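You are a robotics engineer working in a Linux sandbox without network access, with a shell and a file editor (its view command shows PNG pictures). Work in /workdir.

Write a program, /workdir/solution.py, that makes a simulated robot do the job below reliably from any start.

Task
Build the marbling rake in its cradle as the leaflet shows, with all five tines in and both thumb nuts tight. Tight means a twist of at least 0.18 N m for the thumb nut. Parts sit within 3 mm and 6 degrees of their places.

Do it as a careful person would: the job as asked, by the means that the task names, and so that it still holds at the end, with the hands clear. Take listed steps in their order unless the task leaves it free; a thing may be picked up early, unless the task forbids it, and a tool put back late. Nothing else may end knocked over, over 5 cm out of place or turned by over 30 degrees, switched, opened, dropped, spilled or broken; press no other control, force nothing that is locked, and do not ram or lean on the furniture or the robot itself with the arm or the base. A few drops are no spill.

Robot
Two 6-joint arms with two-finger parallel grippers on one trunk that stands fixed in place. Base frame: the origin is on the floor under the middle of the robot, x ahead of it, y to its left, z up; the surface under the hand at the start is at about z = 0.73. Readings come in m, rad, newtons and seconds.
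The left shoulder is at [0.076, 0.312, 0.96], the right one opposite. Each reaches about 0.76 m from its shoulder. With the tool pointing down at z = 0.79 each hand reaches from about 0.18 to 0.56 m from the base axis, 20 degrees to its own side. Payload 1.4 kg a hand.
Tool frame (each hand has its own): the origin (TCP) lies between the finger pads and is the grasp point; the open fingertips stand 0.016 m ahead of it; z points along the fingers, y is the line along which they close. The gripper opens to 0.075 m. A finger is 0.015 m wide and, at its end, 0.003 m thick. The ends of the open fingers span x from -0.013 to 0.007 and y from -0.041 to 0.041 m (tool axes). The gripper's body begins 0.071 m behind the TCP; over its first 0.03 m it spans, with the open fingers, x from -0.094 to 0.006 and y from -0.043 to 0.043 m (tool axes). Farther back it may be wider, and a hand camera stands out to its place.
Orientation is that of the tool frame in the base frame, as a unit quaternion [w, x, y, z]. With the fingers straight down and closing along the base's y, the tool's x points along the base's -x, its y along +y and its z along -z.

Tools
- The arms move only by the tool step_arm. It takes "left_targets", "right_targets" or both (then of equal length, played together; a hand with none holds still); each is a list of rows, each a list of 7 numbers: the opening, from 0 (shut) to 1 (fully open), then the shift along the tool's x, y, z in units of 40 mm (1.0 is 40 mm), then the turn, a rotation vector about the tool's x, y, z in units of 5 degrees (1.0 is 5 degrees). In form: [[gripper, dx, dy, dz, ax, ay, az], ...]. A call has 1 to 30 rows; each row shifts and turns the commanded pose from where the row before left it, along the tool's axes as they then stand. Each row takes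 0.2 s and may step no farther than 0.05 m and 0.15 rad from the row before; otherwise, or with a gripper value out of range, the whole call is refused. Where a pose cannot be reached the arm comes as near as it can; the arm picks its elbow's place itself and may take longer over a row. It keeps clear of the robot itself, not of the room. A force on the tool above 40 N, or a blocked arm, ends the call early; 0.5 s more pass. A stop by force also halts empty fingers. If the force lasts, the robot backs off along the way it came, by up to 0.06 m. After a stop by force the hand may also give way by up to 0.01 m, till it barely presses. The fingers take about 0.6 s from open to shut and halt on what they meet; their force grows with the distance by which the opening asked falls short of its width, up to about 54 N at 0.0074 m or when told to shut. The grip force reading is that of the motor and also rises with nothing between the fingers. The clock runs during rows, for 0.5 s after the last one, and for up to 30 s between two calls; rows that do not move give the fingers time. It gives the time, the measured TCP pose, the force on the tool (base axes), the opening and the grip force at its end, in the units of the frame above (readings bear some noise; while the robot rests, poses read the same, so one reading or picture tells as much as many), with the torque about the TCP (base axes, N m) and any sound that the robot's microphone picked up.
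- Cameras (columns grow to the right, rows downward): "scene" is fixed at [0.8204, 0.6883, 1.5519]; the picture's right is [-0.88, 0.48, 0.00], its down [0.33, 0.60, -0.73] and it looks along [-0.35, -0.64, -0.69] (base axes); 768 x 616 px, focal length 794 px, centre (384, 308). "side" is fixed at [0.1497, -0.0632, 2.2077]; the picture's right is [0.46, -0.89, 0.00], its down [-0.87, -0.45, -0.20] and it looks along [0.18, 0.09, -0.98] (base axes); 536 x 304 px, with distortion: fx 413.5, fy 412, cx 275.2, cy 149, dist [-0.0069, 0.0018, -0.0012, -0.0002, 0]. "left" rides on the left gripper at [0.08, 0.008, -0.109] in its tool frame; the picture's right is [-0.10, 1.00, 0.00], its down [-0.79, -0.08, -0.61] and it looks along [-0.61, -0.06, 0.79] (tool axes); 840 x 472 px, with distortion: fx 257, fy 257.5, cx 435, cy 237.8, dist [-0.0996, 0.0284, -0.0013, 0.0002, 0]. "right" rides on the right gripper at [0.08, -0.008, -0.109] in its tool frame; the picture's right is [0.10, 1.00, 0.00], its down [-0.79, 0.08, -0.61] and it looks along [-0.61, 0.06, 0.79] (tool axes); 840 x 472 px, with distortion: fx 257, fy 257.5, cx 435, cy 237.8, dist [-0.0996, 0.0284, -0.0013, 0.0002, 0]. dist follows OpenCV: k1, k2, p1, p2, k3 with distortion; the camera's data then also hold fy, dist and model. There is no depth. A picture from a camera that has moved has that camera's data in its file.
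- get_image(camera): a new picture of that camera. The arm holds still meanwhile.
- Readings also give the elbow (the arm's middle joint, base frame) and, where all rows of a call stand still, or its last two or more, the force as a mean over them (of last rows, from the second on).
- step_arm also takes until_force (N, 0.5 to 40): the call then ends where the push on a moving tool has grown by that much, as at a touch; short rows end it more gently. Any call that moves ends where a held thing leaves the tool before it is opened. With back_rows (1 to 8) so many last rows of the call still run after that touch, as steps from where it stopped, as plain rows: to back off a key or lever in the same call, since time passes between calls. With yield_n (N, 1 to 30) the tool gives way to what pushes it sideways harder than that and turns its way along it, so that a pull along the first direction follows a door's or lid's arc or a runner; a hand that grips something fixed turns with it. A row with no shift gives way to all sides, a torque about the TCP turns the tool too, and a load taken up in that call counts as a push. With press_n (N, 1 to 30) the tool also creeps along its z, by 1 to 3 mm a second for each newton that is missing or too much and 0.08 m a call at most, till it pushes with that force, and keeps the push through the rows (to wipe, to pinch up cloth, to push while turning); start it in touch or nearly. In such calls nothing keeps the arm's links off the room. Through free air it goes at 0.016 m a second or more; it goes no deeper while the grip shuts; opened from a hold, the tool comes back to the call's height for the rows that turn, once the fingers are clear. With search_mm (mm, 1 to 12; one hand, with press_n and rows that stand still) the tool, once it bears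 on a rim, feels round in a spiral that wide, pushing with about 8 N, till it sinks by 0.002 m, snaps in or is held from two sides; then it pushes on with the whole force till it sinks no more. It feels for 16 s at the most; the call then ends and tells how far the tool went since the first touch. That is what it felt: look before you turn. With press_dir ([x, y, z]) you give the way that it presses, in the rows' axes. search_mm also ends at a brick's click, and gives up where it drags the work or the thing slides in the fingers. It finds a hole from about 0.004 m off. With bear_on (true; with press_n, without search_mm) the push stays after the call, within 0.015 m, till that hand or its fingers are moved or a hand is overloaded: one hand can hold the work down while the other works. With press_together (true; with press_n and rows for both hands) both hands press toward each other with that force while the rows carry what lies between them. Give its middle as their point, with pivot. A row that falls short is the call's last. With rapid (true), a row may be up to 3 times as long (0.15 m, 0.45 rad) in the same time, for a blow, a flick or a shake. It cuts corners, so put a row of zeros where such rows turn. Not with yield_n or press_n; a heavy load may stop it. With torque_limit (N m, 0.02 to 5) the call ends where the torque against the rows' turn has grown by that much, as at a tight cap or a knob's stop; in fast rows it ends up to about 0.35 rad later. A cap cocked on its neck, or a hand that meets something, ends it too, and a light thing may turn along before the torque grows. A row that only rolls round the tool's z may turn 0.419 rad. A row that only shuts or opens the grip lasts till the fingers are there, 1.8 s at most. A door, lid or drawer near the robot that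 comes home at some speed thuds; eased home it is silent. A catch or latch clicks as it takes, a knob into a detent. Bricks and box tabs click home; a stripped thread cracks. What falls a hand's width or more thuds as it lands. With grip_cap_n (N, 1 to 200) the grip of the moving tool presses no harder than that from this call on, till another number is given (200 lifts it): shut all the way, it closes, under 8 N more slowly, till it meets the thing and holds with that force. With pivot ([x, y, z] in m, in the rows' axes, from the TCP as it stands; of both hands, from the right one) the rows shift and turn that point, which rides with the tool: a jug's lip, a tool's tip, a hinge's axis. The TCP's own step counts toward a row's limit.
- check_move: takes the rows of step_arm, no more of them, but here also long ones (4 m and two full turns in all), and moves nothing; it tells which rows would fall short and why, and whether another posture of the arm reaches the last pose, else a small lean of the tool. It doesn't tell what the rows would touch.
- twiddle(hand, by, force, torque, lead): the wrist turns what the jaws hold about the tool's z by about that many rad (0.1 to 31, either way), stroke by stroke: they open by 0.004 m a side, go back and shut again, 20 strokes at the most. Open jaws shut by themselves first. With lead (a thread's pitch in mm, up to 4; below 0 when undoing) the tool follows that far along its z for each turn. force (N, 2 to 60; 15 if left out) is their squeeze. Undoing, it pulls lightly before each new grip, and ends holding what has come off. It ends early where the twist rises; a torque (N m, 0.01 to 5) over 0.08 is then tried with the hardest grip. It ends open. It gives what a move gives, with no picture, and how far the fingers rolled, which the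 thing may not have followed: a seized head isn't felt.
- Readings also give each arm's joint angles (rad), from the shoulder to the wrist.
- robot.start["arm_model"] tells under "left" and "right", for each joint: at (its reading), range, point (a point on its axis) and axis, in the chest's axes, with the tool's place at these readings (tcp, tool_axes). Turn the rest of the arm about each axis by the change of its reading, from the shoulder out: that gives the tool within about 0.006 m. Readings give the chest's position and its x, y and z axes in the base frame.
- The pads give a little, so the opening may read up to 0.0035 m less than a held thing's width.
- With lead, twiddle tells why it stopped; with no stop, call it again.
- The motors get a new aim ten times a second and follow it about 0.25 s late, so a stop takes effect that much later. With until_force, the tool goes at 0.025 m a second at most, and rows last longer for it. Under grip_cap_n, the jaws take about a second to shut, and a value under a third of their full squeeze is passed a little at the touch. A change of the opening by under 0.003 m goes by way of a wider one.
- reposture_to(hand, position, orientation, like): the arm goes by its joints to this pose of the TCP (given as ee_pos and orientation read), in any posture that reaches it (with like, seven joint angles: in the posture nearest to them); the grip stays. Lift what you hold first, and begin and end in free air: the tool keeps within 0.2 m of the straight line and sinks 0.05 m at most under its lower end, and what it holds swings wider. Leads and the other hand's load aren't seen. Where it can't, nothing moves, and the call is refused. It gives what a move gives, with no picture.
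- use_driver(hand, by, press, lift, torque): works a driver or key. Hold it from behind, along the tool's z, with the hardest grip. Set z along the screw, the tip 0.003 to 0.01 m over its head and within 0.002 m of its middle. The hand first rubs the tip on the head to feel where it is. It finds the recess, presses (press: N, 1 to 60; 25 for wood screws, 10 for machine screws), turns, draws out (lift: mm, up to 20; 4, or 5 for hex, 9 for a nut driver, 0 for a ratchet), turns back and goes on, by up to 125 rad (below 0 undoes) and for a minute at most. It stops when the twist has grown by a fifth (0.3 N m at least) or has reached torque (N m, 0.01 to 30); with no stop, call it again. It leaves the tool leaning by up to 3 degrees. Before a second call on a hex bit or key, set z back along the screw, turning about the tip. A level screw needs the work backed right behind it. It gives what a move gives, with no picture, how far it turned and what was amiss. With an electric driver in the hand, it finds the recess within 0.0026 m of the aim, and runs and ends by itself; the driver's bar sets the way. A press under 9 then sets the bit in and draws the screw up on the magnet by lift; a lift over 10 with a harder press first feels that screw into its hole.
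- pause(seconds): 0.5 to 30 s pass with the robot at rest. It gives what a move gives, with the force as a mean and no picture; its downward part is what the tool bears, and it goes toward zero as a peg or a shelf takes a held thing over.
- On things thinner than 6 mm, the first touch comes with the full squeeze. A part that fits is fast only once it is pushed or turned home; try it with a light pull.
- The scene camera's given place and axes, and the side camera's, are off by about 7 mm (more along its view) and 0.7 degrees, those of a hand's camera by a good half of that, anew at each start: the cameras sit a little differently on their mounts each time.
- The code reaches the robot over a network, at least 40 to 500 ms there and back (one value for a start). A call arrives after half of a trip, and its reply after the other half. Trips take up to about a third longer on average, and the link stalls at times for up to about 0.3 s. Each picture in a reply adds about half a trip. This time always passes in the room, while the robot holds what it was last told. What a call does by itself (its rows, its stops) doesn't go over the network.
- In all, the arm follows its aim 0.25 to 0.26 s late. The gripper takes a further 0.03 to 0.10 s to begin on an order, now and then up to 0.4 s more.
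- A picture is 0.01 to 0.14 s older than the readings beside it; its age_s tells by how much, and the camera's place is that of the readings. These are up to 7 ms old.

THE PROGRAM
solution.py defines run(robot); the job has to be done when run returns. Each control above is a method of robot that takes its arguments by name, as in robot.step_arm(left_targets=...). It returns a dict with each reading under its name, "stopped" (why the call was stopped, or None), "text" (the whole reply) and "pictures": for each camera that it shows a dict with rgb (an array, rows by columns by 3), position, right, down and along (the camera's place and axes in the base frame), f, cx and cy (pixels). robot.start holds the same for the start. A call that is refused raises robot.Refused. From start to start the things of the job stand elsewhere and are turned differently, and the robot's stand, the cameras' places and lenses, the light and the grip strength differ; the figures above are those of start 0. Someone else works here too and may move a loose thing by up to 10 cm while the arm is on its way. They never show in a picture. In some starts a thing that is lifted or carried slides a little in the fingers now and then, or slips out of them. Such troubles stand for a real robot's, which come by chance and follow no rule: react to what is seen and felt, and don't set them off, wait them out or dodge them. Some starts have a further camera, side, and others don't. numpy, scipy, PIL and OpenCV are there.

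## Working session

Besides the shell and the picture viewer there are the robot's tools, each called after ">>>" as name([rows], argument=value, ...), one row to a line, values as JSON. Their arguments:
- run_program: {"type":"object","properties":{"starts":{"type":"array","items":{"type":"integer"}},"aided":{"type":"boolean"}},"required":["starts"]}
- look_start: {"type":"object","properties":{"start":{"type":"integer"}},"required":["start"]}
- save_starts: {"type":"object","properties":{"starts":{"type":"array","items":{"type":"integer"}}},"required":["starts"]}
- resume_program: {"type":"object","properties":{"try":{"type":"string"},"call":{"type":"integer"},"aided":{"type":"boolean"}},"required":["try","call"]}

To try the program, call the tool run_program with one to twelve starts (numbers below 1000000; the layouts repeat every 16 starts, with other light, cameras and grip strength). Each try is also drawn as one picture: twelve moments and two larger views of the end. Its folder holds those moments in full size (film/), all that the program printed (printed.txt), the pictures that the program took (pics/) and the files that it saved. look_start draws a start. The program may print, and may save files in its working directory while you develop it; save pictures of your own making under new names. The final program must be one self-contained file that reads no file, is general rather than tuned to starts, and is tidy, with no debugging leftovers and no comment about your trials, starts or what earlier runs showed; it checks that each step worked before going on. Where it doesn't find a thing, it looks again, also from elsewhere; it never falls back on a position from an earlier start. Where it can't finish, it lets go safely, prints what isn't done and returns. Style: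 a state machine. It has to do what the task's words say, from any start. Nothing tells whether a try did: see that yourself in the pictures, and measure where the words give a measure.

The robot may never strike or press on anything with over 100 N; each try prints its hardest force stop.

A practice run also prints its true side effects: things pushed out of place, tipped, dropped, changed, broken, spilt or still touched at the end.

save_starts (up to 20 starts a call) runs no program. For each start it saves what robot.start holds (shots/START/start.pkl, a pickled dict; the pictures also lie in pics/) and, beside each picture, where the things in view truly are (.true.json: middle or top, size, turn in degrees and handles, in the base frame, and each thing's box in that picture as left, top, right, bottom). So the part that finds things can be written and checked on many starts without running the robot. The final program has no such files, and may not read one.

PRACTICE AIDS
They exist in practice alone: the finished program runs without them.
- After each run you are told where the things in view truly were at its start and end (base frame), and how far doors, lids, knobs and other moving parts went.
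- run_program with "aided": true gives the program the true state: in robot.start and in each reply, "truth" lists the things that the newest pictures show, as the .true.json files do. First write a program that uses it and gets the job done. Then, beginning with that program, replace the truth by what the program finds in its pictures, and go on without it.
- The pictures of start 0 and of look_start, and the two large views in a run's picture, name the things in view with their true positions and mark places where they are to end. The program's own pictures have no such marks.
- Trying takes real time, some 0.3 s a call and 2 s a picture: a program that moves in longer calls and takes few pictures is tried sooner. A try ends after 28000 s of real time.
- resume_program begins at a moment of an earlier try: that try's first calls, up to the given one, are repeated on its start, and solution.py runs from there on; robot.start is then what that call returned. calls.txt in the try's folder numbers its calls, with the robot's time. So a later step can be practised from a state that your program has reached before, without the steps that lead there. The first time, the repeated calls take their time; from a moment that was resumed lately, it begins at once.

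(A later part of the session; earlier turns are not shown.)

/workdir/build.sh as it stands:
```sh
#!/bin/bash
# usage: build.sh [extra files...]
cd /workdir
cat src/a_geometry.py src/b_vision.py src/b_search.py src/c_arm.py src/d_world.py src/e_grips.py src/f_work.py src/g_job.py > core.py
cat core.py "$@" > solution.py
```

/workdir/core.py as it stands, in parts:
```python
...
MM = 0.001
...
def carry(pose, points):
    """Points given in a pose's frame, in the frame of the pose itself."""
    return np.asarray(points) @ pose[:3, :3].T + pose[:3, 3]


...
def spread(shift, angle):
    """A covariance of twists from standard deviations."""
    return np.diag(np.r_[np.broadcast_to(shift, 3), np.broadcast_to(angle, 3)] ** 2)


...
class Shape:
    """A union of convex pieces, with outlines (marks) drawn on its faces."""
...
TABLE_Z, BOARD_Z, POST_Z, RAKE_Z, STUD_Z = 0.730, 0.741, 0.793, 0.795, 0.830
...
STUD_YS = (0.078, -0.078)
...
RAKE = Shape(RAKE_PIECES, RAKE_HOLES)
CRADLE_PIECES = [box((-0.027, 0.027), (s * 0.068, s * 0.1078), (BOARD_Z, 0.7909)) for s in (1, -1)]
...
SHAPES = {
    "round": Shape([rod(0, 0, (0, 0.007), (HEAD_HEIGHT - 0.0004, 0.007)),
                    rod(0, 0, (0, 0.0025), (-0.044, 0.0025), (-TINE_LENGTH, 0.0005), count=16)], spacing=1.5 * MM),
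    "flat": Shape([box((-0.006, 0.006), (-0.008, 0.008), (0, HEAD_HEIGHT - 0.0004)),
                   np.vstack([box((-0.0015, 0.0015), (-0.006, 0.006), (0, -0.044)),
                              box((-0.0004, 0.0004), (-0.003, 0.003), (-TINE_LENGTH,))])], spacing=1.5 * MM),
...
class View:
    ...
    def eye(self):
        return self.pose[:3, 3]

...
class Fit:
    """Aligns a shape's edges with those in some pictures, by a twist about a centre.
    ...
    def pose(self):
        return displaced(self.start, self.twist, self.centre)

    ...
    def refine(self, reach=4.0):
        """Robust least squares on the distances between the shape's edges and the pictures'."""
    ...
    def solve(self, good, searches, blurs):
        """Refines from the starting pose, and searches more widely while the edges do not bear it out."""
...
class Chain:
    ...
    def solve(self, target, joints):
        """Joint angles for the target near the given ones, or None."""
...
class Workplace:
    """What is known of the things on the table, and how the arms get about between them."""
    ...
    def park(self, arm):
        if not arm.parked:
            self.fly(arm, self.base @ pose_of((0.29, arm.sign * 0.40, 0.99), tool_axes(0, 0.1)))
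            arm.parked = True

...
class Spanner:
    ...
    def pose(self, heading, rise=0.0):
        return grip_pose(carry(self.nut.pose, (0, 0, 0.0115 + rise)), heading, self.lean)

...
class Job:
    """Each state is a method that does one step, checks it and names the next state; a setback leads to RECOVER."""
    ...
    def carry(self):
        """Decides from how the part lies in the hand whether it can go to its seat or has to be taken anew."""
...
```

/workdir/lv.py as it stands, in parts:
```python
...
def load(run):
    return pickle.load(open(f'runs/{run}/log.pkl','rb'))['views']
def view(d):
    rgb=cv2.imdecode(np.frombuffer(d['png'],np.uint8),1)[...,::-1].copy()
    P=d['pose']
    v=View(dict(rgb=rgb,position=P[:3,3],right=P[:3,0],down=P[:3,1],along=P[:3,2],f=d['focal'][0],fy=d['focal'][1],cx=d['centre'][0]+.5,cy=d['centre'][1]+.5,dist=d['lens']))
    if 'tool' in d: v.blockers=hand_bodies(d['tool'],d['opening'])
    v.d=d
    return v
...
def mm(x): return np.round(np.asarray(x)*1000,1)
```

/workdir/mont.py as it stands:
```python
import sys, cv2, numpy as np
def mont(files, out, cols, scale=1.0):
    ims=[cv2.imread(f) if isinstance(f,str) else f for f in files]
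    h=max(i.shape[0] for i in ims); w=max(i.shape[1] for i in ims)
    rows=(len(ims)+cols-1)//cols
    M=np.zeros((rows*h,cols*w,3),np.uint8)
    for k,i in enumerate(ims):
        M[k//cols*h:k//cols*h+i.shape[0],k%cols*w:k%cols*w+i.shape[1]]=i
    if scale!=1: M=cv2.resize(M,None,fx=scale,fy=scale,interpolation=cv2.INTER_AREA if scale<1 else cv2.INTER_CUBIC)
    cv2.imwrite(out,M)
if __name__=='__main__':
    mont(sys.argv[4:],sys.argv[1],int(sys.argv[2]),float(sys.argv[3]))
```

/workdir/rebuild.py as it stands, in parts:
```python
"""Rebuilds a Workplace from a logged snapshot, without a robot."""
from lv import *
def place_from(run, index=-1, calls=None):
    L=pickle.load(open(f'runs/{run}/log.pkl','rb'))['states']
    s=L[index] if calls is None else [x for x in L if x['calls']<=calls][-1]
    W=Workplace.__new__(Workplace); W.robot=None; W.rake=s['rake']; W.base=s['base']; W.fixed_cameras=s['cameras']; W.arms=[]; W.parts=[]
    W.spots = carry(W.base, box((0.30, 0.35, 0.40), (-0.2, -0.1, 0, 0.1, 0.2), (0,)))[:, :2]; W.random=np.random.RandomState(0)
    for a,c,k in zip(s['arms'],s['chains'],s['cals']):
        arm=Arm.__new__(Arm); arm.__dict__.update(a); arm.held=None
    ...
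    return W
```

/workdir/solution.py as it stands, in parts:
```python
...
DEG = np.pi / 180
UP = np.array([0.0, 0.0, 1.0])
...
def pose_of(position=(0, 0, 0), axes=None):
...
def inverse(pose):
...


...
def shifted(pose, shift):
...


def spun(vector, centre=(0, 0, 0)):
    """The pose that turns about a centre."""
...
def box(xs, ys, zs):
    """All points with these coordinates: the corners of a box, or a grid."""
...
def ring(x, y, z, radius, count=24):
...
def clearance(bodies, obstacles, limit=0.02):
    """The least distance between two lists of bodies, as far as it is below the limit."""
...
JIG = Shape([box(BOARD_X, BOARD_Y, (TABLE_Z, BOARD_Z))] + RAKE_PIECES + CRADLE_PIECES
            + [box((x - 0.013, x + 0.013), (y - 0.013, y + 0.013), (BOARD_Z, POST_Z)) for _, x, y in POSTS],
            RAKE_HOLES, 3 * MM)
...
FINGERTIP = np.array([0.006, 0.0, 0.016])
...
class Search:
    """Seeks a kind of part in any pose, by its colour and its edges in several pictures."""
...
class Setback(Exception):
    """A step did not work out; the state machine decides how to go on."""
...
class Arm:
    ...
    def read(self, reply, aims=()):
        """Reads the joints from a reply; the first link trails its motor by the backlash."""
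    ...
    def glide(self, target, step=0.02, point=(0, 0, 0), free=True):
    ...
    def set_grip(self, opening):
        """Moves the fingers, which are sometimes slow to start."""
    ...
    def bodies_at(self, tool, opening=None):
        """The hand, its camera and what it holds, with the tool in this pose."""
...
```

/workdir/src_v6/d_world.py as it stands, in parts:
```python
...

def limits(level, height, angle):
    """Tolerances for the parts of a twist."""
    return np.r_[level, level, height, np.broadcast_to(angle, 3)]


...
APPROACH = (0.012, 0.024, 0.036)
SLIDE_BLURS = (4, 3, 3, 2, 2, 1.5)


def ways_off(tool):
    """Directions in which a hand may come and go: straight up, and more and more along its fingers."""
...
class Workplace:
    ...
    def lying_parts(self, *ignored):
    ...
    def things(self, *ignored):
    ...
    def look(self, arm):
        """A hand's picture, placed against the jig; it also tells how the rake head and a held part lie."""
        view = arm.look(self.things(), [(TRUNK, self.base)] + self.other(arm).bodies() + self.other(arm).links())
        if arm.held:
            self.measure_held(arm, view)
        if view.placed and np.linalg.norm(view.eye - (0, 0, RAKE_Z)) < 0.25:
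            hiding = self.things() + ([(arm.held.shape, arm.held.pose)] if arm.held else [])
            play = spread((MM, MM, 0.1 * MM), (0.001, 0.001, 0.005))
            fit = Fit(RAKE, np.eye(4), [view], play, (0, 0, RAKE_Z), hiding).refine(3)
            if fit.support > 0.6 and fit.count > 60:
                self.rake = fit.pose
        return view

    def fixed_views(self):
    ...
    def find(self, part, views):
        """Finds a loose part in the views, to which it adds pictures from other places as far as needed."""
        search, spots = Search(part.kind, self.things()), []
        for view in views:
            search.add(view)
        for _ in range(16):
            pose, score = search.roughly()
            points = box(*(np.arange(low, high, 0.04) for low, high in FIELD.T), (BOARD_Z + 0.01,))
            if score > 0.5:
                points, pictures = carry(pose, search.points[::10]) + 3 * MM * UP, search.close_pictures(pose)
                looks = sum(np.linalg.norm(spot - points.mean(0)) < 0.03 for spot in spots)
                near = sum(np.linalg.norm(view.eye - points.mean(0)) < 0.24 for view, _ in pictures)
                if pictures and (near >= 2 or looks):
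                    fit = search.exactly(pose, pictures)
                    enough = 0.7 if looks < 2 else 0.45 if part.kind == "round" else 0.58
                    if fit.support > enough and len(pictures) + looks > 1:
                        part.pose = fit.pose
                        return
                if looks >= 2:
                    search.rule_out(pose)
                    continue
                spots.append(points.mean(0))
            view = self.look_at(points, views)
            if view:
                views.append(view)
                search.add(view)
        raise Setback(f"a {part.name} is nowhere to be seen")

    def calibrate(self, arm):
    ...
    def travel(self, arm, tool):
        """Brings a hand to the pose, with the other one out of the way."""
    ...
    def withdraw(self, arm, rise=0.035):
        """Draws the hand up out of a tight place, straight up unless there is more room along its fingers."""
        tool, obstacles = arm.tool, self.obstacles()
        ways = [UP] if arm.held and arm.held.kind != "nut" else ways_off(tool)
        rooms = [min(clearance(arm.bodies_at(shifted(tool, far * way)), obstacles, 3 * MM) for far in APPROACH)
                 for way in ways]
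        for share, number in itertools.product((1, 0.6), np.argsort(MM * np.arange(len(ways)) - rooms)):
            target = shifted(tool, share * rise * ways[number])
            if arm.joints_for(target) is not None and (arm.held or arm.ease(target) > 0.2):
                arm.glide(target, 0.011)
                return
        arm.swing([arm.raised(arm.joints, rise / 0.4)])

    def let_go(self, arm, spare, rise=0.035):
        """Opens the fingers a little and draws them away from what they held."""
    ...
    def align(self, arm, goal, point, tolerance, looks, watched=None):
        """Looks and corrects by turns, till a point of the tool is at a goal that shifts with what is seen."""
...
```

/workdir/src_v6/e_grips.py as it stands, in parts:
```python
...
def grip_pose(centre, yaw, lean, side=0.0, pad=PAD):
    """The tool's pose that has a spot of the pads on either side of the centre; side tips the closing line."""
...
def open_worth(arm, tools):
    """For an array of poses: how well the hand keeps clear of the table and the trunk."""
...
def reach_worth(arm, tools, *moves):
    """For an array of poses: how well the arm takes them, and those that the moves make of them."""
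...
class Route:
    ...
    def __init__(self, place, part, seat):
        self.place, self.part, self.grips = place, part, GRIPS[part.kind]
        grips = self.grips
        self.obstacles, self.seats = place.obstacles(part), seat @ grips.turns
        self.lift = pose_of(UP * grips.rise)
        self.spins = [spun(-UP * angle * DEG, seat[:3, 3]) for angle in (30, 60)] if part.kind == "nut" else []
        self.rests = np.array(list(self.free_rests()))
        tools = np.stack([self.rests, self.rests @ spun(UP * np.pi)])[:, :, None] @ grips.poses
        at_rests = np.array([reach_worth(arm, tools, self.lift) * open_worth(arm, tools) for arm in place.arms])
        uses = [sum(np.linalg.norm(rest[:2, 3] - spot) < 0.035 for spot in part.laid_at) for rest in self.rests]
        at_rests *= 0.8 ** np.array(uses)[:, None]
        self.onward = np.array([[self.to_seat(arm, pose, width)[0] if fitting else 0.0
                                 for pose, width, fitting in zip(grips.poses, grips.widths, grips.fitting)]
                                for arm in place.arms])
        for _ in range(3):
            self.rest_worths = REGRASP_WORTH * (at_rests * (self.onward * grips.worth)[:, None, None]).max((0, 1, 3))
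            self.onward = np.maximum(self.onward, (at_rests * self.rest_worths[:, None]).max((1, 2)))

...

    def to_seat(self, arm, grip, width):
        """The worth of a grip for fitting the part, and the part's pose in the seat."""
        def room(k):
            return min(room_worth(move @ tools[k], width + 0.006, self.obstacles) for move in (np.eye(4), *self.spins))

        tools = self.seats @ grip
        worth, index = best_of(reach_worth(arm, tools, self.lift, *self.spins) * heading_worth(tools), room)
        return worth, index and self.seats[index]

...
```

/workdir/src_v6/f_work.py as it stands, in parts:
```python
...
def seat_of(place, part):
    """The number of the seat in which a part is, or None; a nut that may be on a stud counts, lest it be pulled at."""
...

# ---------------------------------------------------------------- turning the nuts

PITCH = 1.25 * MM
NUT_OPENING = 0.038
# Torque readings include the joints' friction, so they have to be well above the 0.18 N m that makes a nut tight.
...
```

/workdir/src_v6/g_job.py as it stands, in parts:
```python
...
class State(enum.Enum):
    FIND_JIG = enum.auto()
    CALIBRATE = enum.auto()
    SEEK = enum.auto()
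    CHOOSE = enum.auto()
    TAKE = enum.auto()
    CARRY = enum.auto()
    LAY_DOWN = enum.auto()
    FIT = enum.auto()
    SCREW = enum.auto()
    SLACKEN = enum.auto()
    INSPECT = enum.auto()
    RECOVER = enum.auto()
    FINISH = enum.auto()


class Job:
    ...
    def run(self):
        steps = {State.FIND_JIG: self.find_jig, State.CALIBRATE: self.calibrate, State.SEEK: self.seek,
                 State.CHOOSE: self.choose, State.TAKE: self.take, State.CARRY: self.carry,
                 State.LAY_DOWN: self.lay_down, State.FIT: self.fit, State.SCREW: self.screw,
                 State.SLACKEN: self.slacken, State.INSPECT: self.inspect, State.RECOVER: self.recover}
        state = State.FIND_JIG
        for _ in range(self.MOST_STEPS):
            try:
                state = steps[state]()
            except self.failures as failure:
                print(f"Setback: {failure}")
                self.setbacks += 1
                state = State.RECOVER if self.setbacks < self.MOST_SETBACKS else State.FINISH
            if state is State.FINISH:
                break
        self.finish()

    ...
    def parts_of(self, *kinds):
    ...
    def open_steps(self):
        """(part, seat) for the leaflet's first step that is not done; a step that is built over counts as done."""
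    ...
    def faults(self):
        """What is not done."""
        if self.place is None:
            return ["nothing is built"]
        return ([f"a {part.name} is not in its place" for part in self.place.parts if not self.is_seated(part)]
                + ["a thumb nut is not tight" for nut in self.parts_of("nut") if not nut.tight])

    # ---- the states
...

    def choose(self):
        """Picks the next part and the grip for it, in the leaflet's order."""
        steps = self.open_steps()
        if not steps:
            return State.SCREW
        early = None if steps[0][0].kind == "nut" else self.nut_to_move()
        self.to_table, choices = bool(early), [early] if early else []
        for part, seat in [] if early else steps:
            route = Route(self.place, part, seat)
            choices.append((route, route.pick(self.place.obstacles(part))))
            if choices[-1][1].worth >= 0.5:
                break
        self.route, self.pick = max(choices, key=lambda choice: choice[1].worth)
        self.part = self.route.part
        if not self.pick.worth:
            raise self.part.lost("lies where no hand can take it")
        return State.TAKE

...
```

```bash
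cd /workdir && cat > t37.py <<'E'
from lv import *
import sys,time
for run in sys.argv[1:]:
    ds=load(run); sup=[]; out=[]
    for k,d in enumerate(ds):
        if 'tool' not in d or not d['placed']: continue
        if np.linalg.norm(d['pose'][:3,3]-(0,0,RAKE_Z))>0.3: continue
        v=view(d); hiding=[(SHAPES[kk],p) for kk,p in d.get('parts',[]) if p is not None]+[(Shape(CRADLE_PIECES),np.eye(4))]*0
        fit=Fit(RAKE,np.eye(4),[v],spread((MM, MM, 0.1 * MM), (0.001, 0.001, 0.005)),(0,0,RAKE_Z),hiding).refine(3)
        if fit.count<=60: continue
        sup.append(fit.support)
        if fit.support<0.6:
            t=time.time()
            w=Fit(RAKE,np.eye(4),[v],spread((5*MM,2*MM,4*MM),(0.05,0.03,0.05)),(0,0,RAKE_Z),hiding).solve(0.75,2,Fit.WIDE_BLURS)
            tips=np.array([(0,y,STUD_Z) for y in STUD_YS])
            out.append('%d d%d %.2f/%d>%.2f/%d %s'%(k,1000*np.linalg.norm(v.eye-(0,0,RAKE_Z)),fit.support,fit.count,w.support,w.count,mm(carry(w.pose,tips)-tips).ravel().round().astype(int)))
    print(run,len(sup),np.percentile(sup,[0,5,25,50,100]),len(out)); print('\n'.join(out[::max(1,len(out)//14)]))
E
python t37.py 028_start98 028_start66 > /tmp/a.txt & python t37.py 028_start82 028_start70 028_start79 > /tmp/b.txt; wait; cat /tmp/a.txt /tmp/b.txt
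```

```text
028_start98 178 [0.14 0.16 0.21 0.77 1.  ] 51
20 d106 0.24/470>0.81/476 [-6  0  2 -6  0  2]
28 d292 0.24/309>0.70/294 [ 4 -2 10  2 -1  0]
32 d178 0.17/408>0.84/413 [ 0  2 11  0  2  1]
35 d173 0.18/420>0.85/413 [ 1  2 11  0  2  1]
38 d173 0.15/416>0.88/413 [ 1  2 11  0  2  1]
41 d172 0.18/418>0.86/409 [ 1  1 11  0  2  1]
44 d172 0.17/418>0.88/421 [ 1  1 11  0  1  1]
47 d171 0.19/422>0.87/417 [ 1  1 11  0  1  1]
50 d171 0.17/417>0.87/415 [ 1  1 11  0  1  1]
53 d171 0.19/415>0.90/419 [ 1  0 11  0  1  1]
56 d169 0.15/421>0.86/418 [ 1  0 11  0  1  1]
59 d169 0.16/423>0.89/426 [ 1  0 11  0  1  1]
62 d167 0.19/432>0.86/429 [ 1  0 11  0  1  1]
65 d168 0.15/428>0.86/426 [ 0  0 11  0  1  1]
68 d168 0.18/416>0.87/429 [ 1  0 11  0  1  1]
71 d167 0.14/427>0.87/430 [ 1  0 11  0  0  1]
74 d183 0.20/394>0.82/389 [ 1  0 11  0  0  1]
028_start66 171 [0.24 0.55 0.7  0.8  1.  ] 11
80 d109 0.40/398>0.85/424 [-5  0  4 -5  0  2]
97 d199 0.57/183>0.77/177 [ 1 -1  5  0 -1  2]
118 d184 0.59/191>0.85/199 [ 0 -2 10  0 -2  2]
119 d170 0.53/179>0.83/179 [ 0 -2 12  0 -2  2]
123 d205 0.35/315>0.80/334 [-1 -1 11 -1 -1  2]
128 d133 0.43/130>0.94/137 [ 0 -1 11  0 -1  1]
129 d122 0.39/140>0.92/127 [ 0 -1 11  0 -1  1]
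130 d117 0.28/129>0.88/129 [ 0 -2 11  0 -1  2]
131 d117 0.24/121>0.79/121 [ 1 -1 11  1 -1  2]
137 d132 0.34/106>0.97/111 [ 0 -1 11  0 -1  1]
138 d128 0.28/114>0.92/106 [-1 -1 11 -1 -1  1]
028_start82 137 [0.2  0.32 0.74 0.81 1.  ] 10
18 d100 0.33/419>0.84/410 [-6 -1  4 -5 -1  2]
25 d297 0.33/312>0.77/295 [ 2 -3 11  3 -3  1]
26 d294 0.27/316>0.75/289 [ 1 -3 11  3 -2  2]
27 d294 0.29/319>0.74/292 [ 2 -3 11  2 -3  1]
29 d186 0.30/407>0.89/411 [ 0 -1 12  2 -1  2]
30 d178 0.25/410>0.89/408 [-1 -1 12  2 -1  2]
31 d181 0.24/401>0.88/405 [-3 -2 12  0 -2  2]
32 d177 0.22/394>0.89/410 [-4 -2 12  1 -2  2]
33 d174 0.20/404>0.90/413 [-4 -3 12  1 -2  2]
171 d245 0.59/142>0.61/144 [0 0 0 0 0 0]
028_start70 126 [0.52 0.56 0.64 0.73 0.92] 15
53 d231 0.55/173>0.58/164 [ 1 -1  0 -4 -1  0]
55 d231 0.55/168>0.61/164 [ 1 -1  0 -4 -1  0]
68 d237 0.58/264>0.62/260 [1 1 0 1 1 0]
79 d143 0.60/182>0.59/185 [0 0 0 0 0 0]
80 d145 0.59/184>0.57/181 [0 0 0 0 0 0]
81 d145 0.59/185>0.61/186 [0 0 0 0 0 0]
109 d191 0.58/210>0.66/211 [2 0 0 3 0 0]
110 d187 0.60/205>0.64/210 [0 0 1 2 0 1]
122 d194 0.55/202>0.71/202 [0 0 3 1 0 2]
123 d181 0.52/219>0.67/220 [1 0 2 3 0 0]
124 d178 0.52/220>0.63/221 [-2 -1  3  1 -1  0]
125 d178 0.55/222>0.67/220 [1 0 1 2 0 0]
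129 d175 0.60/223>0.66/223 [-2 -1  2  0 -1  0]
142 d176 0.60/217>0.69/221 [ 5  1 -3  2  1  1]
146 d177 0.55/219>0.65/215 [ 0 -1  2  2 -1  0]
028_start79 142 [0.61 0.68 0.75 0.8  0.97] 0
```

```bash
cd /workdir && for f in runs/028*/dev.txt; do echo -n "${f:9:7} "; awk '/== CHOOSE/{exit} /exact/{gsub(/\[/,""); gsub(/\]/,""); printf "%s(%d,%d) t%s %s n%s | ", substr($2,1,1),$3,$4,$7,$8,$10}' $f; echo; done; grep -h -m3 -i "exact\|found" runs/026_start5[12]/dev.txt; for f in runs/02[56]*/dev.txt; do awk '/== CHOOSE/{exit} /exact/{gsub(/\[/,""); gsub(/\]/,""); printf "%s ", $8}' $f; echo -n "| "; done; cat exp/drop.py
```

```text
start66 h(109,0) t1 0.88/460 n2 | n(-67,-68) t1 0.91/172 n3 | n(-33,-183) t87 0.69/36 n1 | 
start68 h(91,-265) t1 0.78/448 n2 | n(-60,122) t2 0.89/173 n3 | n(-36,300) t1 0.86/159 n3 | 
start70 h(74,-126) t1 0.86/429 n2 | n(-84,186) t1 0.86/185 n3 | n(-98,-7) t19 0.85/201 n3 | 
start71 h(121,15) t1 0.79/346 n2 | n(100,269) t1 0.75/56 n1 | n(-99,74) t35 0.84/195 n3 | 
start73 h(108,-56) t0 0.82/319 n2 | n(-81,-55) t0 0.75/191 n3 | n(-113,50) t1 0.82/165 n3 | 
start74 h(-131,81) t5 0.81/649 n3 | n(109,-145) t0 0.96/59 n1 | n(82,260) t1 0.82/60 n1 | 
start79 h(122,16) t2 0.85/388 n2 | n(-131,1) t1 0.84/131 n2 | n(-30,5) t1 0.83/141 n3 | 
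start82 h(110,0) t1 0.90/446 n2 | n(-67,-69) t0 0.88/170 n3 | n(32,37) t1 0.86/149 n3 | 
start83 h(28,294) t11 0.81/697 n3 | n(-76,20) t1 0.86/182 n3 | n(51,78) t1 0.92/65 n1 | 
start95 h(122,17) t0 0.86/444 n2 | n(-131,2) t1 0.83/132 n2 | n(-30,6) t2 0.93/139 n3 | 
start98 h(110,-1) t2 0.78/384 n2 | n(-67,-69) t1 0.61/178 n3 | n(-67,-69) t0 0.85/181 n3 | n(33,35) t4 0.79/81 n2 | 
start99 h(28,294) t12 0.84/711 n3 | n(-76,21) t0 0.89/179 n3 | n(50,75) t7 0.80/46 n1 | 
   exact kind=handle score=1.25 at=[ 28.3 294.6 738. ] tilt=12 support=0.83 count=708 n=3 near=0 looks=1
   exact kind=nut score=1.71 at=[-76.1  20.9 741.2] tilt=0 support=0.84 count=177 n=3 near=0 looks=1
   exact kind=nut score=1.55 at=[ 52.4  73.7 741.1] tilt=1 support=0.89 count=108 n=2 near=1 looks=1
   exact kind=handle score=1.5 at=[  92.4 -265.5  741. ] tilt=0 support=0.8 count=585 n=3 near=1 looks=1
   exact kind=nut score=1.69 at=[-60.1 122.6 741.1] tilt=1 support=0.88 count=168 n=3 near=0 looks=1
   exact kind=nut score=1.61 at=[-36.7 300.  730.3] tilt=1 support=0.82 count=110 n=2 near=1 looks=1
support=0.88 support=0.96 support=0.79 | tilt=0 support=0.87 support=0.88 | support=0.8 tilt=61 tilt=1 tilt=0 | tilt=0 tilt=2 tilt=4 tilt=2 | support=0.77 tilt=3 tilt=15 | tilt=0 support=0.91 support=0.84 | support=0.86 support=0.86 tilt=2 | tilt=0 tilt=1 support=0.87 support=0.81 | tilt=1 support=0.66 tilt=2 support=0.7 support=0.67 | tilt=1 support=0.83 support=0.87 | support=0.91 support=0.86 support=0.88 | support=0.83 support=0.82 support=0.83 | support=0.75 support=0.95 support=0.84 | tilt=12 support=0.84 tilt=1 | tilt=0 support=0.88 support=0.82 | tilt=1 support=0.85 tilt=0 | tilt=0 support=0.84 support=0.86 | support=0.86 support=0.91 support=0.9 | support=0.7 support=0.87 support=0.82 | support=0.77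 support=0.82 support=0.83 | support=0.76 tilt=4 tilt=2 | support=0.76 support=0.87 tilt=3 | tilt=1 support=0.92 support=0.88 | support=0.8 support=0.61 support=0.53 support=0.86 support=0.86 | 
# ---- dev only: opens the fingers in mid-carry, to practise the recovery
CALL_LIMIT, TIME_LIMIT, Job.MOST_SETBACKS = 520, 1900, 12
SAB = dict(armed=False)
_getattr = Spy.__getattr__
def _getattr2(self, name):
    g = _getattr(self, name)
    if name != 'step_arm' or not SAB['armed']: return g
    def h(**kw):
        SAB['armed'] = False
        key = [k for k in kw if k.endswith('targets')][0]
        rows = kw[key]; k = SAB['random'].randint(1, len(rows) + 1)
        r = g(**{key: rows[:k]})
        w = min(1.0, r[key.split('_')[0] + '_width'] / 0.075 + 0.15)
        g(**{key: [[w, 0, 0, 0, 0, 0, 0]] * 4})
        r = dict(g(**{key: [[0, 0, 0, 0, 0, 0, 0]] * 2}))
        print('   DROPPED at row', k, 'of', len(rows), r[key.split('_')[0] + '_ee_pos'])
        r['stopped'] = 'dropped on purpose'
        return r
    return h
Spy.__getattr__ = _getattr2
class DropJob(Job):
    def open_steps(self):
        while self.todo:
            part, seat = self.todo[0]
            if seat_of(self.place, part) is None: return [(part, seat)]
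            print('   REFITTED', part.kind); self.todo.pop(0)
        raise RuntimeError('dev limit: all done')
    def nut_to_move(self): return None
    def seek(self):
        state = Job.seek(self)
        if not hasattr(self, 'todo'):
            r = SAB['random']; P = self.place.parts
            pairs = lambda ks, kind: [(P[k], s) for k, s in zip(ks, seats_for(kind))]
            tines = [pairs((0, 1, 2), 'round')[r.randint(3)], pairs((3, 4), 'flat')[r.randint(2)]][::r.choice((1, -1))]
            nut = P[6 + r.randint(2)]
            self.todo = tines + [(nut, seats_for('nut')[int(nut.pose[1, 3] < 0)]), (P[5], seats_for('handle')[0])]
            if r.rand() < 0.4: self.todo = self.todo[:2] + self.todo[:1:-1]
            self.dropped = []
        return state
    def carry(self):
        state = Job.carry(self)
        if self.part not in self.dropped:
            self.dropped.append(self.part); SAB['armed'] = True
        elif self.part.kind == 'handle' and state is State.FIT:
            raise RuntimeError('dev limit: handle in hand again')
        return state
def main(robot):
    SAB['random'] = np.random.RandomState(int(abs(np.sum(robot.start['pictures']['scene']['rgb'][::7, ::7].astype(int)))) % 100000)
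    DropJob(robot).run()
```

```bash
cd /workdir && python - <<'E'
import re
def sub(f,a,b):
    s=open(f).read(); assert s.count(a)==1,(f,a,s.count(a)); open(f,'w').write(s.replace(a,b))
# memory
sub('src/e_grips.py','''        tools = np.stack([self.rests, self.rests @ spun(UP * np.pi)])[:, :, None] @ grips.poses
        at_rests = np.array([reach_worth(arm, tools, self.lift) * open_worth(arm, tools) for arm in place.arms])
''','''        at_rests = np.stack([self.grip_worths(rest) for rest in self.rests], axis=2)
''')
sub('src/e_grips.py','''    def to_seat(self, arm, grip, width):''','''    def grip_worths(self, rest):
        """What each grip is worth to each arm where the part lies in the open, either way round."""
        tools = np.stack([rest, rest @ spun(UP * np.pi)])[:, None] @ self.grips.poses
        return [reach_worth(arm, tools, self.lift) * open_worth(arm, tools) for arm in self.place.arms]

    def to_seat(self, arm, grip, width):''')
# withdrawing
sub('src/d_world.py','''SLIDE_BLURS = (4, 3, 3, 2, 2, 1.5)
''','''SLANTS = ring(0, 0, 0.88, 0.48, 8)
SLIDE_BLURS = (4, 3, 3, 2, 2, 1.5)
''')
sub('src/d_world.py','''        """Draws the hand up out of a tight place, straight up unless there is more room along its fingers."""
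        tool, obstacles = arm.tool, self.obstacles()
        ways = [UP] if arm.held and arm.held.kind != "nut" else ways_off(tool)
        rooms = [min(clearance(arm.bodies_at(shifted(tool, far * way)), obstacles, 3 * MM) for far in APPROACH)
                 for way in ways]
        for share, number in itertools.product((1, 0.6), np.argsort(MM * np.arange(len(ways)) - rooms)):
''','''        """Draws the hand out of a tight place, straight up unless there is more room on a slant."""
        tool, obstacles = arm.tool, self.obstacles()
        ways, room = ways_off(tool), 3 * MM
        if arm.held:
            in_a_hole = clearance([(arm.held.shape, tool @ arm.held.in_hand)], [(JIG, np.eye(4))]) < -3 * MM
            ways, room = [UP] if in_a_hole else [UP, *SLANTS], 8 * MM
        rooms = [min(clearance(arm.bodies_at(shifted(tool, far * way)), obstacles, room) for far in (*APPROACH, rise))
                 for way in ways]
        for share, number in itertools.product((1, 0.6), np.argsort(MM * np.arange(len(ways)).clip(0, 2) - rooms)):
''')
# the rake head
sub('src/d_world.py','''            hiding = self.things() + ([(arm.held.shape, arm.held.pose)] if arm.held else [])
            play = spread((MM, MM, 0.1 * MM), (0.001, 0.001, 0.005))
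            fit = Fit(RAKE, np.eye(4), [view], play, (0, 0, RAKE_Z), hiding).refine(3)
            if fit.support > 0.6 and fit.count > 60:
                self.rake = fit.pose
        return view
''','''            self.measure_rake(view, self.things() + ([(arm.held.shape, arm.held.pose)] if arm.held else []))
        return view

    def measure_rake(self, view, hiding):
        """Follows the rake head within its play in the cradle, and with its parts if it is knocked out of it."""
        play, knock = spread((MM, MM, 0.1 * MM), (0.001, 0.001, 0.005)), spread(4 * MM, 0.045)
        fit = Fit(RAKE, np.eye(4), [view], play, (0, 0, RAKE_Z), hiding).refine(3)
        if fit.count > 60 and (fit.support < 0.5 or is_raised(self.rake)):
            free = Fit(RAKE, self.rake, [view], knock, (0, 0, RAKE_Z), hiding).solve(0.75, 2, Fit.WIDE_BLURS)
            if free.support > max(0.72, fit.support) and is_raised(free.pose):
                fit = free
        if fit.count > 60 and fit.support > 0.6:
            if is_raised(self.rake) or is_raised(fit.pose):
                for part in self.lying_parts():
                    if seat_of(self, part) is not None:
                        part.pose = fit.pose @ inverse(self.rake) @ part.pose
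            self.rake = fit.pose
''')
sub('src/d_world.py','''def limits(level, height, angle):''','''def is_raised(rake):
    """Whether the rake head, in this pose, stands out of its cradle at either end."""
    return carry(rake, box((0,), STUD_YS, (RAKE_Z,)))[:, 2].max() > RAKE_Z + 3 * MM


def limits(level, height, angle):''')
sub('src/f_work.py','''

# ---------------------------------------------------------------- turning the nuts
''','''

def reseat_rake(place):
    """Takes the raised end of the rake by its stud, or the nut on it, and works it down into the cradle."""
    stud = max(box((0,), STUD_YS, (STUD_Z - 4 * MM,)), key=lambda stud: carry(place.rake, stud)[2])
    grips = np.array([grip_pose(stud, heading * DEG, 35 * DEG) for heading in (0, -25, 25, -50, 50)])
    worths = np.array([reach_worth(arm, grips, pose_of(0.045 * UP)) for arm in place.arms])
    owner, number = np.unravel_index(worths.argmax(), worths.shape)
    arm, grip = place.arms[owner], grips[number]
    arm.set_grip(NUT_OPENING)
    place.travel(arm, shifted(place.rake @ grip, 0.03 * UP))
    place.look(arm)
    arm.glide(place.rake @ grip, 0.008)
    place.align(arm, lambda: place.rake @ grip, FINGERTIP, limits(1.5 * MM, 2 * MM, 0.03), 2)
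    if is_raised(place.rake):
        arm.set_grip(0)
        for sway in ring(0, 0, 0, 2 * MM, 4):
            arm.glide(shifted(grip, sway + 4 * MM * UP), 0.004, free=False)
        arm.glide(shifted(grip, -2 * MM * UP), 0.004, free=False)
    place.let_go(arm, 0.012)
    place.look(arm)
    if is_raised(place.rake):
        raise Setback("the rake head does not go down into its cradle")


# ---------------------------------------------------------------- turning the nuts
''')
sub('src/g_job.py','''    CHOOSE = enum.auto()
''','''    RESEAT = enum.auto()
    CHOOSE = enum.auto()
''')
sub('src/g_job.py','''                 State.CHOOSE: self.choose, State.TAKE: self.take, State.CARRY: self.carry,
                 State.LAY_DOWN: self.lay_down, State.FIT: self.fit, State.SCREW: self.screw,
                 State.SLACKEN: self.slacken, State.INSPECT: self.inspect, State.RECOVER: self.recover}
''','''                 State.RESEAT: self.reseat, State.CHOOSE: self.choose, State.TAKE: self.take,
                 State.CARRY: self.carry, State.LAY_DOWN: self.lay_down, State.FIT: self.fit,
                 State.SCREW: self.screw, State.SLACKEN: self.slacken, State.INSPECT: self.inspect,
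                 State.RECOVER: self.recover}
''')
sub('src/g_job.py','''    def choose(self):
        """Picks the next part and the grip for it, in the leaflet's order."""
        steps = self.open_steps()
''','''    def reseat(self):
        """Puts a rake head that has been knocked up back into its cradle."""
        reseat_rake(self.place)
        return State.CHOOSE

    def choose(self):
        """Picks the next part and the grip for it, in the leaflet's order."""
        if is_raised(self.place.rake):
            return State.RESEAT
        steps = self.open_steps()
''')
sub('src/g_job.py','''                + ["a thumb nut is not tight" for nut in self.parts_of("nut") if not nut.tight])''','''                + ["a thumb nut is not tight" for nut in self.parts_of("nut") if not nut.tight]
                + (["the rake is not down in its cradle"] if is_raised(self.place.rake) else []))''')
# provisional finds
sub('src/d_world.py','''        """Finds a loose part in the views, to which it adds pictures from other places as far as needed."""
        search, spots = Search(part.kind, self.things()), []
''','''        """Finds a loose part in the views, to which it adds pictures from other places as far as needed.

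        A doubtful find, which may be a shadow, is taken only if no clear one turns up.
        """
        search, spots = Search(part.kind, self.things()), []
        support, doubtful = 0.45 if part.kind == "round" else 0.58, None
''')
sub('src/d_world.py','''                    enough = 0.7 if looks < 2 else 0.45 if part.kind == "round" else 0.58
                    if fit.support > enough and len(pictures) + looks > 1:
                        part.pose = fit.pose
                        return
''','''                    if fit.support > 0.73 and len(pictures) + looks > 1:
                        part.pose = fit.pose
                        return
                    if looks and fit.support > support:
                        support, doubtful = fit.support, fit.pose
''')
sub('src/d_world.py','''        raise Setback(f"a {part.name} is nowhere to be seen")
''','''        if doubtful is None:
            raise Setback(f"a {part.name} is nowhere to be seen")
        part.pose = doubtful
''')
E
./build.sh && awk 'length>120' solution.py; python lint.py solution.py | grep -v "unused local"; python t35.py | head -16
```

```text
never read: ['__init__']
attributes never set: ['Refused', 'equations', 'get_image', 'neighbors', 'reposture_to', 'simplices', 'step_arm']
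rss after import 81
rss after load 163
route round peak MB 5 t 4.3
  rests 126 grips 498
pick peak MB 9 t 0.1
to_rest peak MB 2 t 0.0
route flat peak MB 22 t 8.2
  rests 249 grips 996
pick peak MB 1 t 0.0
to_rest peak MB 0 t 0.0
route handle peak MB 7 t 3.2
  rests 140 grips 603
pick peak MB 1 t 0.0
to_rest peak MB 0 t 0.0
route nut peak MB 10 t 9.8
  rests 420 grips 276
```

```bash
cd /workdir && python - <<'E'
def sub(f,a,b):
    s=open(f).read(); assert s.count(a)==1,(f,a,s.count(a)); open(f,'w').write(s.replace(a,b))
sub('src/d_world.py','''        if fit.count > 60 and (fit.support < 0.5 or is_raised(self.rake)):
            free = Fit(RAKE, self.rake, [view], knock, (0, 0, RAKE_Z), hiding).solve(0.75, 2, Fit.WIDE_BLURS)
            if free.support > max(0.72, fit.support) and is_raised(free.pose):
                fit = free
        if fit.count > 60 and fit.support > 0.6:
            if is_raised(self.rake) or is_raised(fit.pose):
                for part in self.lying_parts():
                    if seat_of(self, part) is not None:
                        part.pose = fit.pose @ inverse(self.rake) @ part.pose
            self.rake = fit.pose
''','''        if fit.count <= 60:
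            return
        if fit.support < 0.5 or is_raised(self.rake):
            free = Fit(RAKE, self.rake, [view], knock, (0, 0, RAKE_Z), hiding).solve(0.75, 2, Fit.WIDE_BLURS)
            if free.support > max(0.72, fit.support) and is_raised(free.pose):
                self.move_rake(free.pose)
            elif fit.support >= 0.5:
                self.move_rake(fit.pose)
        elif fit.support > 0.6:
            self.rake = fit.pose

    def move_rake(self, pose):
        for part in self.lying_parts():
            if seat_of(self, part) is not None:
                part.pose = pose @ inverse(self.rake) @ part.pose
        self.rake = pose
''')
E
./build.sh; cat > t37.py <<'E'
from rebuild import *
import sys,time
for run in sys.argv[1:]:
    ds=load(run); W=place_from(run); W.rake=np.eye(4); out=[]; t=time.time()
    for p in W.parts: p.pose=None
    for k,d in enumerate(ds):
        if 'tool' not in d or not d['placed']: continue
        if np.linalg.norm(d['pose'][:3,3]-(0,0,RAKE_Z))>0.25: continue
        v=view(d); hiding=[(SHAPES[kk],p) for kk,p in d.get('parts',[]) if p is not None]
        was=is_raised(W.rake); W.measure_rake(v,hiding)
        if was!=is_raised(W.rake): out.append('%d:%s'%(k,mm(carry(W.rake,box((0,),STUD_YS,(RAKE_Z,)))[:,2]-RAKE_Z)))
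    print(run,*out,'%.0fs'%(time.time()-t),flush=True)
E
python t37.py 028_start98 028_start66 028_start83 028_start99 028_start95 > /tmp/a.txt & python t37.py 028_start82 028_start70 028_start79 028_start68 026_start51 026_start62 > /tmp/b.txt; wait; cat /tmp/a.txt /tmp/b.txt; python dry.py 028_start98 028_start83
```

```text
028_start98 31:[10.9  1.3] 77:[0.1 0.1] 7s
028_start66 80:[4.2 2.2] 139:[0.2 0.1] 6s
028_start83 3s
028_start99 4s
028_start95 3s
028_start82 18:[4. 2.] 34:[0.  0.1] 5s
028_start70 3s
028_start79 3s
028_start68 2s
026_start51 3s
026_start62 2s
028_start98 OK  110,-1,179 -67,-69,0 33,35,3 | nR0.3> rL rL rR fL fR hR nL nR sweep[110, 110] 35s
028_start83 OK  28,294,-102 -76,20,0 51,78,1 | nL> rL rL rR fL fR hL nL nR sweep[110, 100] 32s
```

```bash
cd /workdir && cat > exp/knock.py <<'E'


# ---- dev only: knocks the rake up on purpose, to practise the reseating
CALL_LIMIT, TIME_LIMIT, Job.MOST_SETBACKS = 520, 2200, 6
def knock(place, r):
    y = r.choice(STUD_YS); stud = np.array([0, y, STUD_Z - 4 * MM])
    arm = place.arms[int(y < 0)]; grip = grip_pose(stud, 0, 35 * DEG)
    arm.set_grip(NUT_OPENING); place.travel(arm, shifted(grip, .03 * UP)); place.look(arm)
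    arm.glide(grip, .008); place.align(arm, lambda: grip, FINGERTIP, limits(1.5 * MM, 2 * MM, .03), 2)
    arm.set_grip(0)
    pivot = (0, -np.sign(y) * .096, .779)
    up = spun(np.array([np.sign(y) * 0.085, 0, 0]), pivot)
    arm.glide(up @ grip, .004, free=False)
    side = [(0.006, 0, 0), (-0.006, 0, 0), (0, np.sign(y) * .004, 0), (-0.003, np.sign(y) * .003, 0)][r.randint(4)]
    arm.glide(shifted(up @ grip, side), .003, free=False)
    arm.glide(shifted(up @ grip, np.array(side) - 4 * MM * UP), .003, free=False)
    place.let_go(arm, .014)
    print('   KNOCKED', y, side)
    place.park(arm)
_mr = Workplace.move_rake
def _mr2(self, pose):
    _mr(self, pose); print('     rake', mm(carry(pose, box((0,), STUD_YS, (RAKE_Z,))) - box((0,), STUD_YS, (RAKE_Z,))).ravel())
Workplace.move_rake = _mr2
class KnockJob(Job):
    def choose(self):
        if not hasattr(self, 'plan'):
            tucked = any(np.linalg.norm(n.pose[:2, 3] - (.033, .036)) < .01 for n in self.parts_of('nut'))
            self.plan, self.end = ([], 1) if tucked else ([0, 2, 4, 5, 6], 7)
        n = sum(map(self.is_seated, self.place.parts))
        if not is_raised(self.place.rake):
            if n >= self.end: raise RuntimeError('dev limit: enough')
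            if n in self.plan:
                self.plan.remove(n); knock(self.place, self.r)
        return Job.choose(self)
def main(robot):
    job = KnockJob(robot)
    job.r = np.random.RandomState(int(abs(np.sum(robot.start['pictures']['scene']['rgb'][::7, ::7].astype(int)))) % 100000)
    job.run()
E
./build.sh exp/dev.py exp/knock.py && python -c "import solution"
```

```text
(no output)
```

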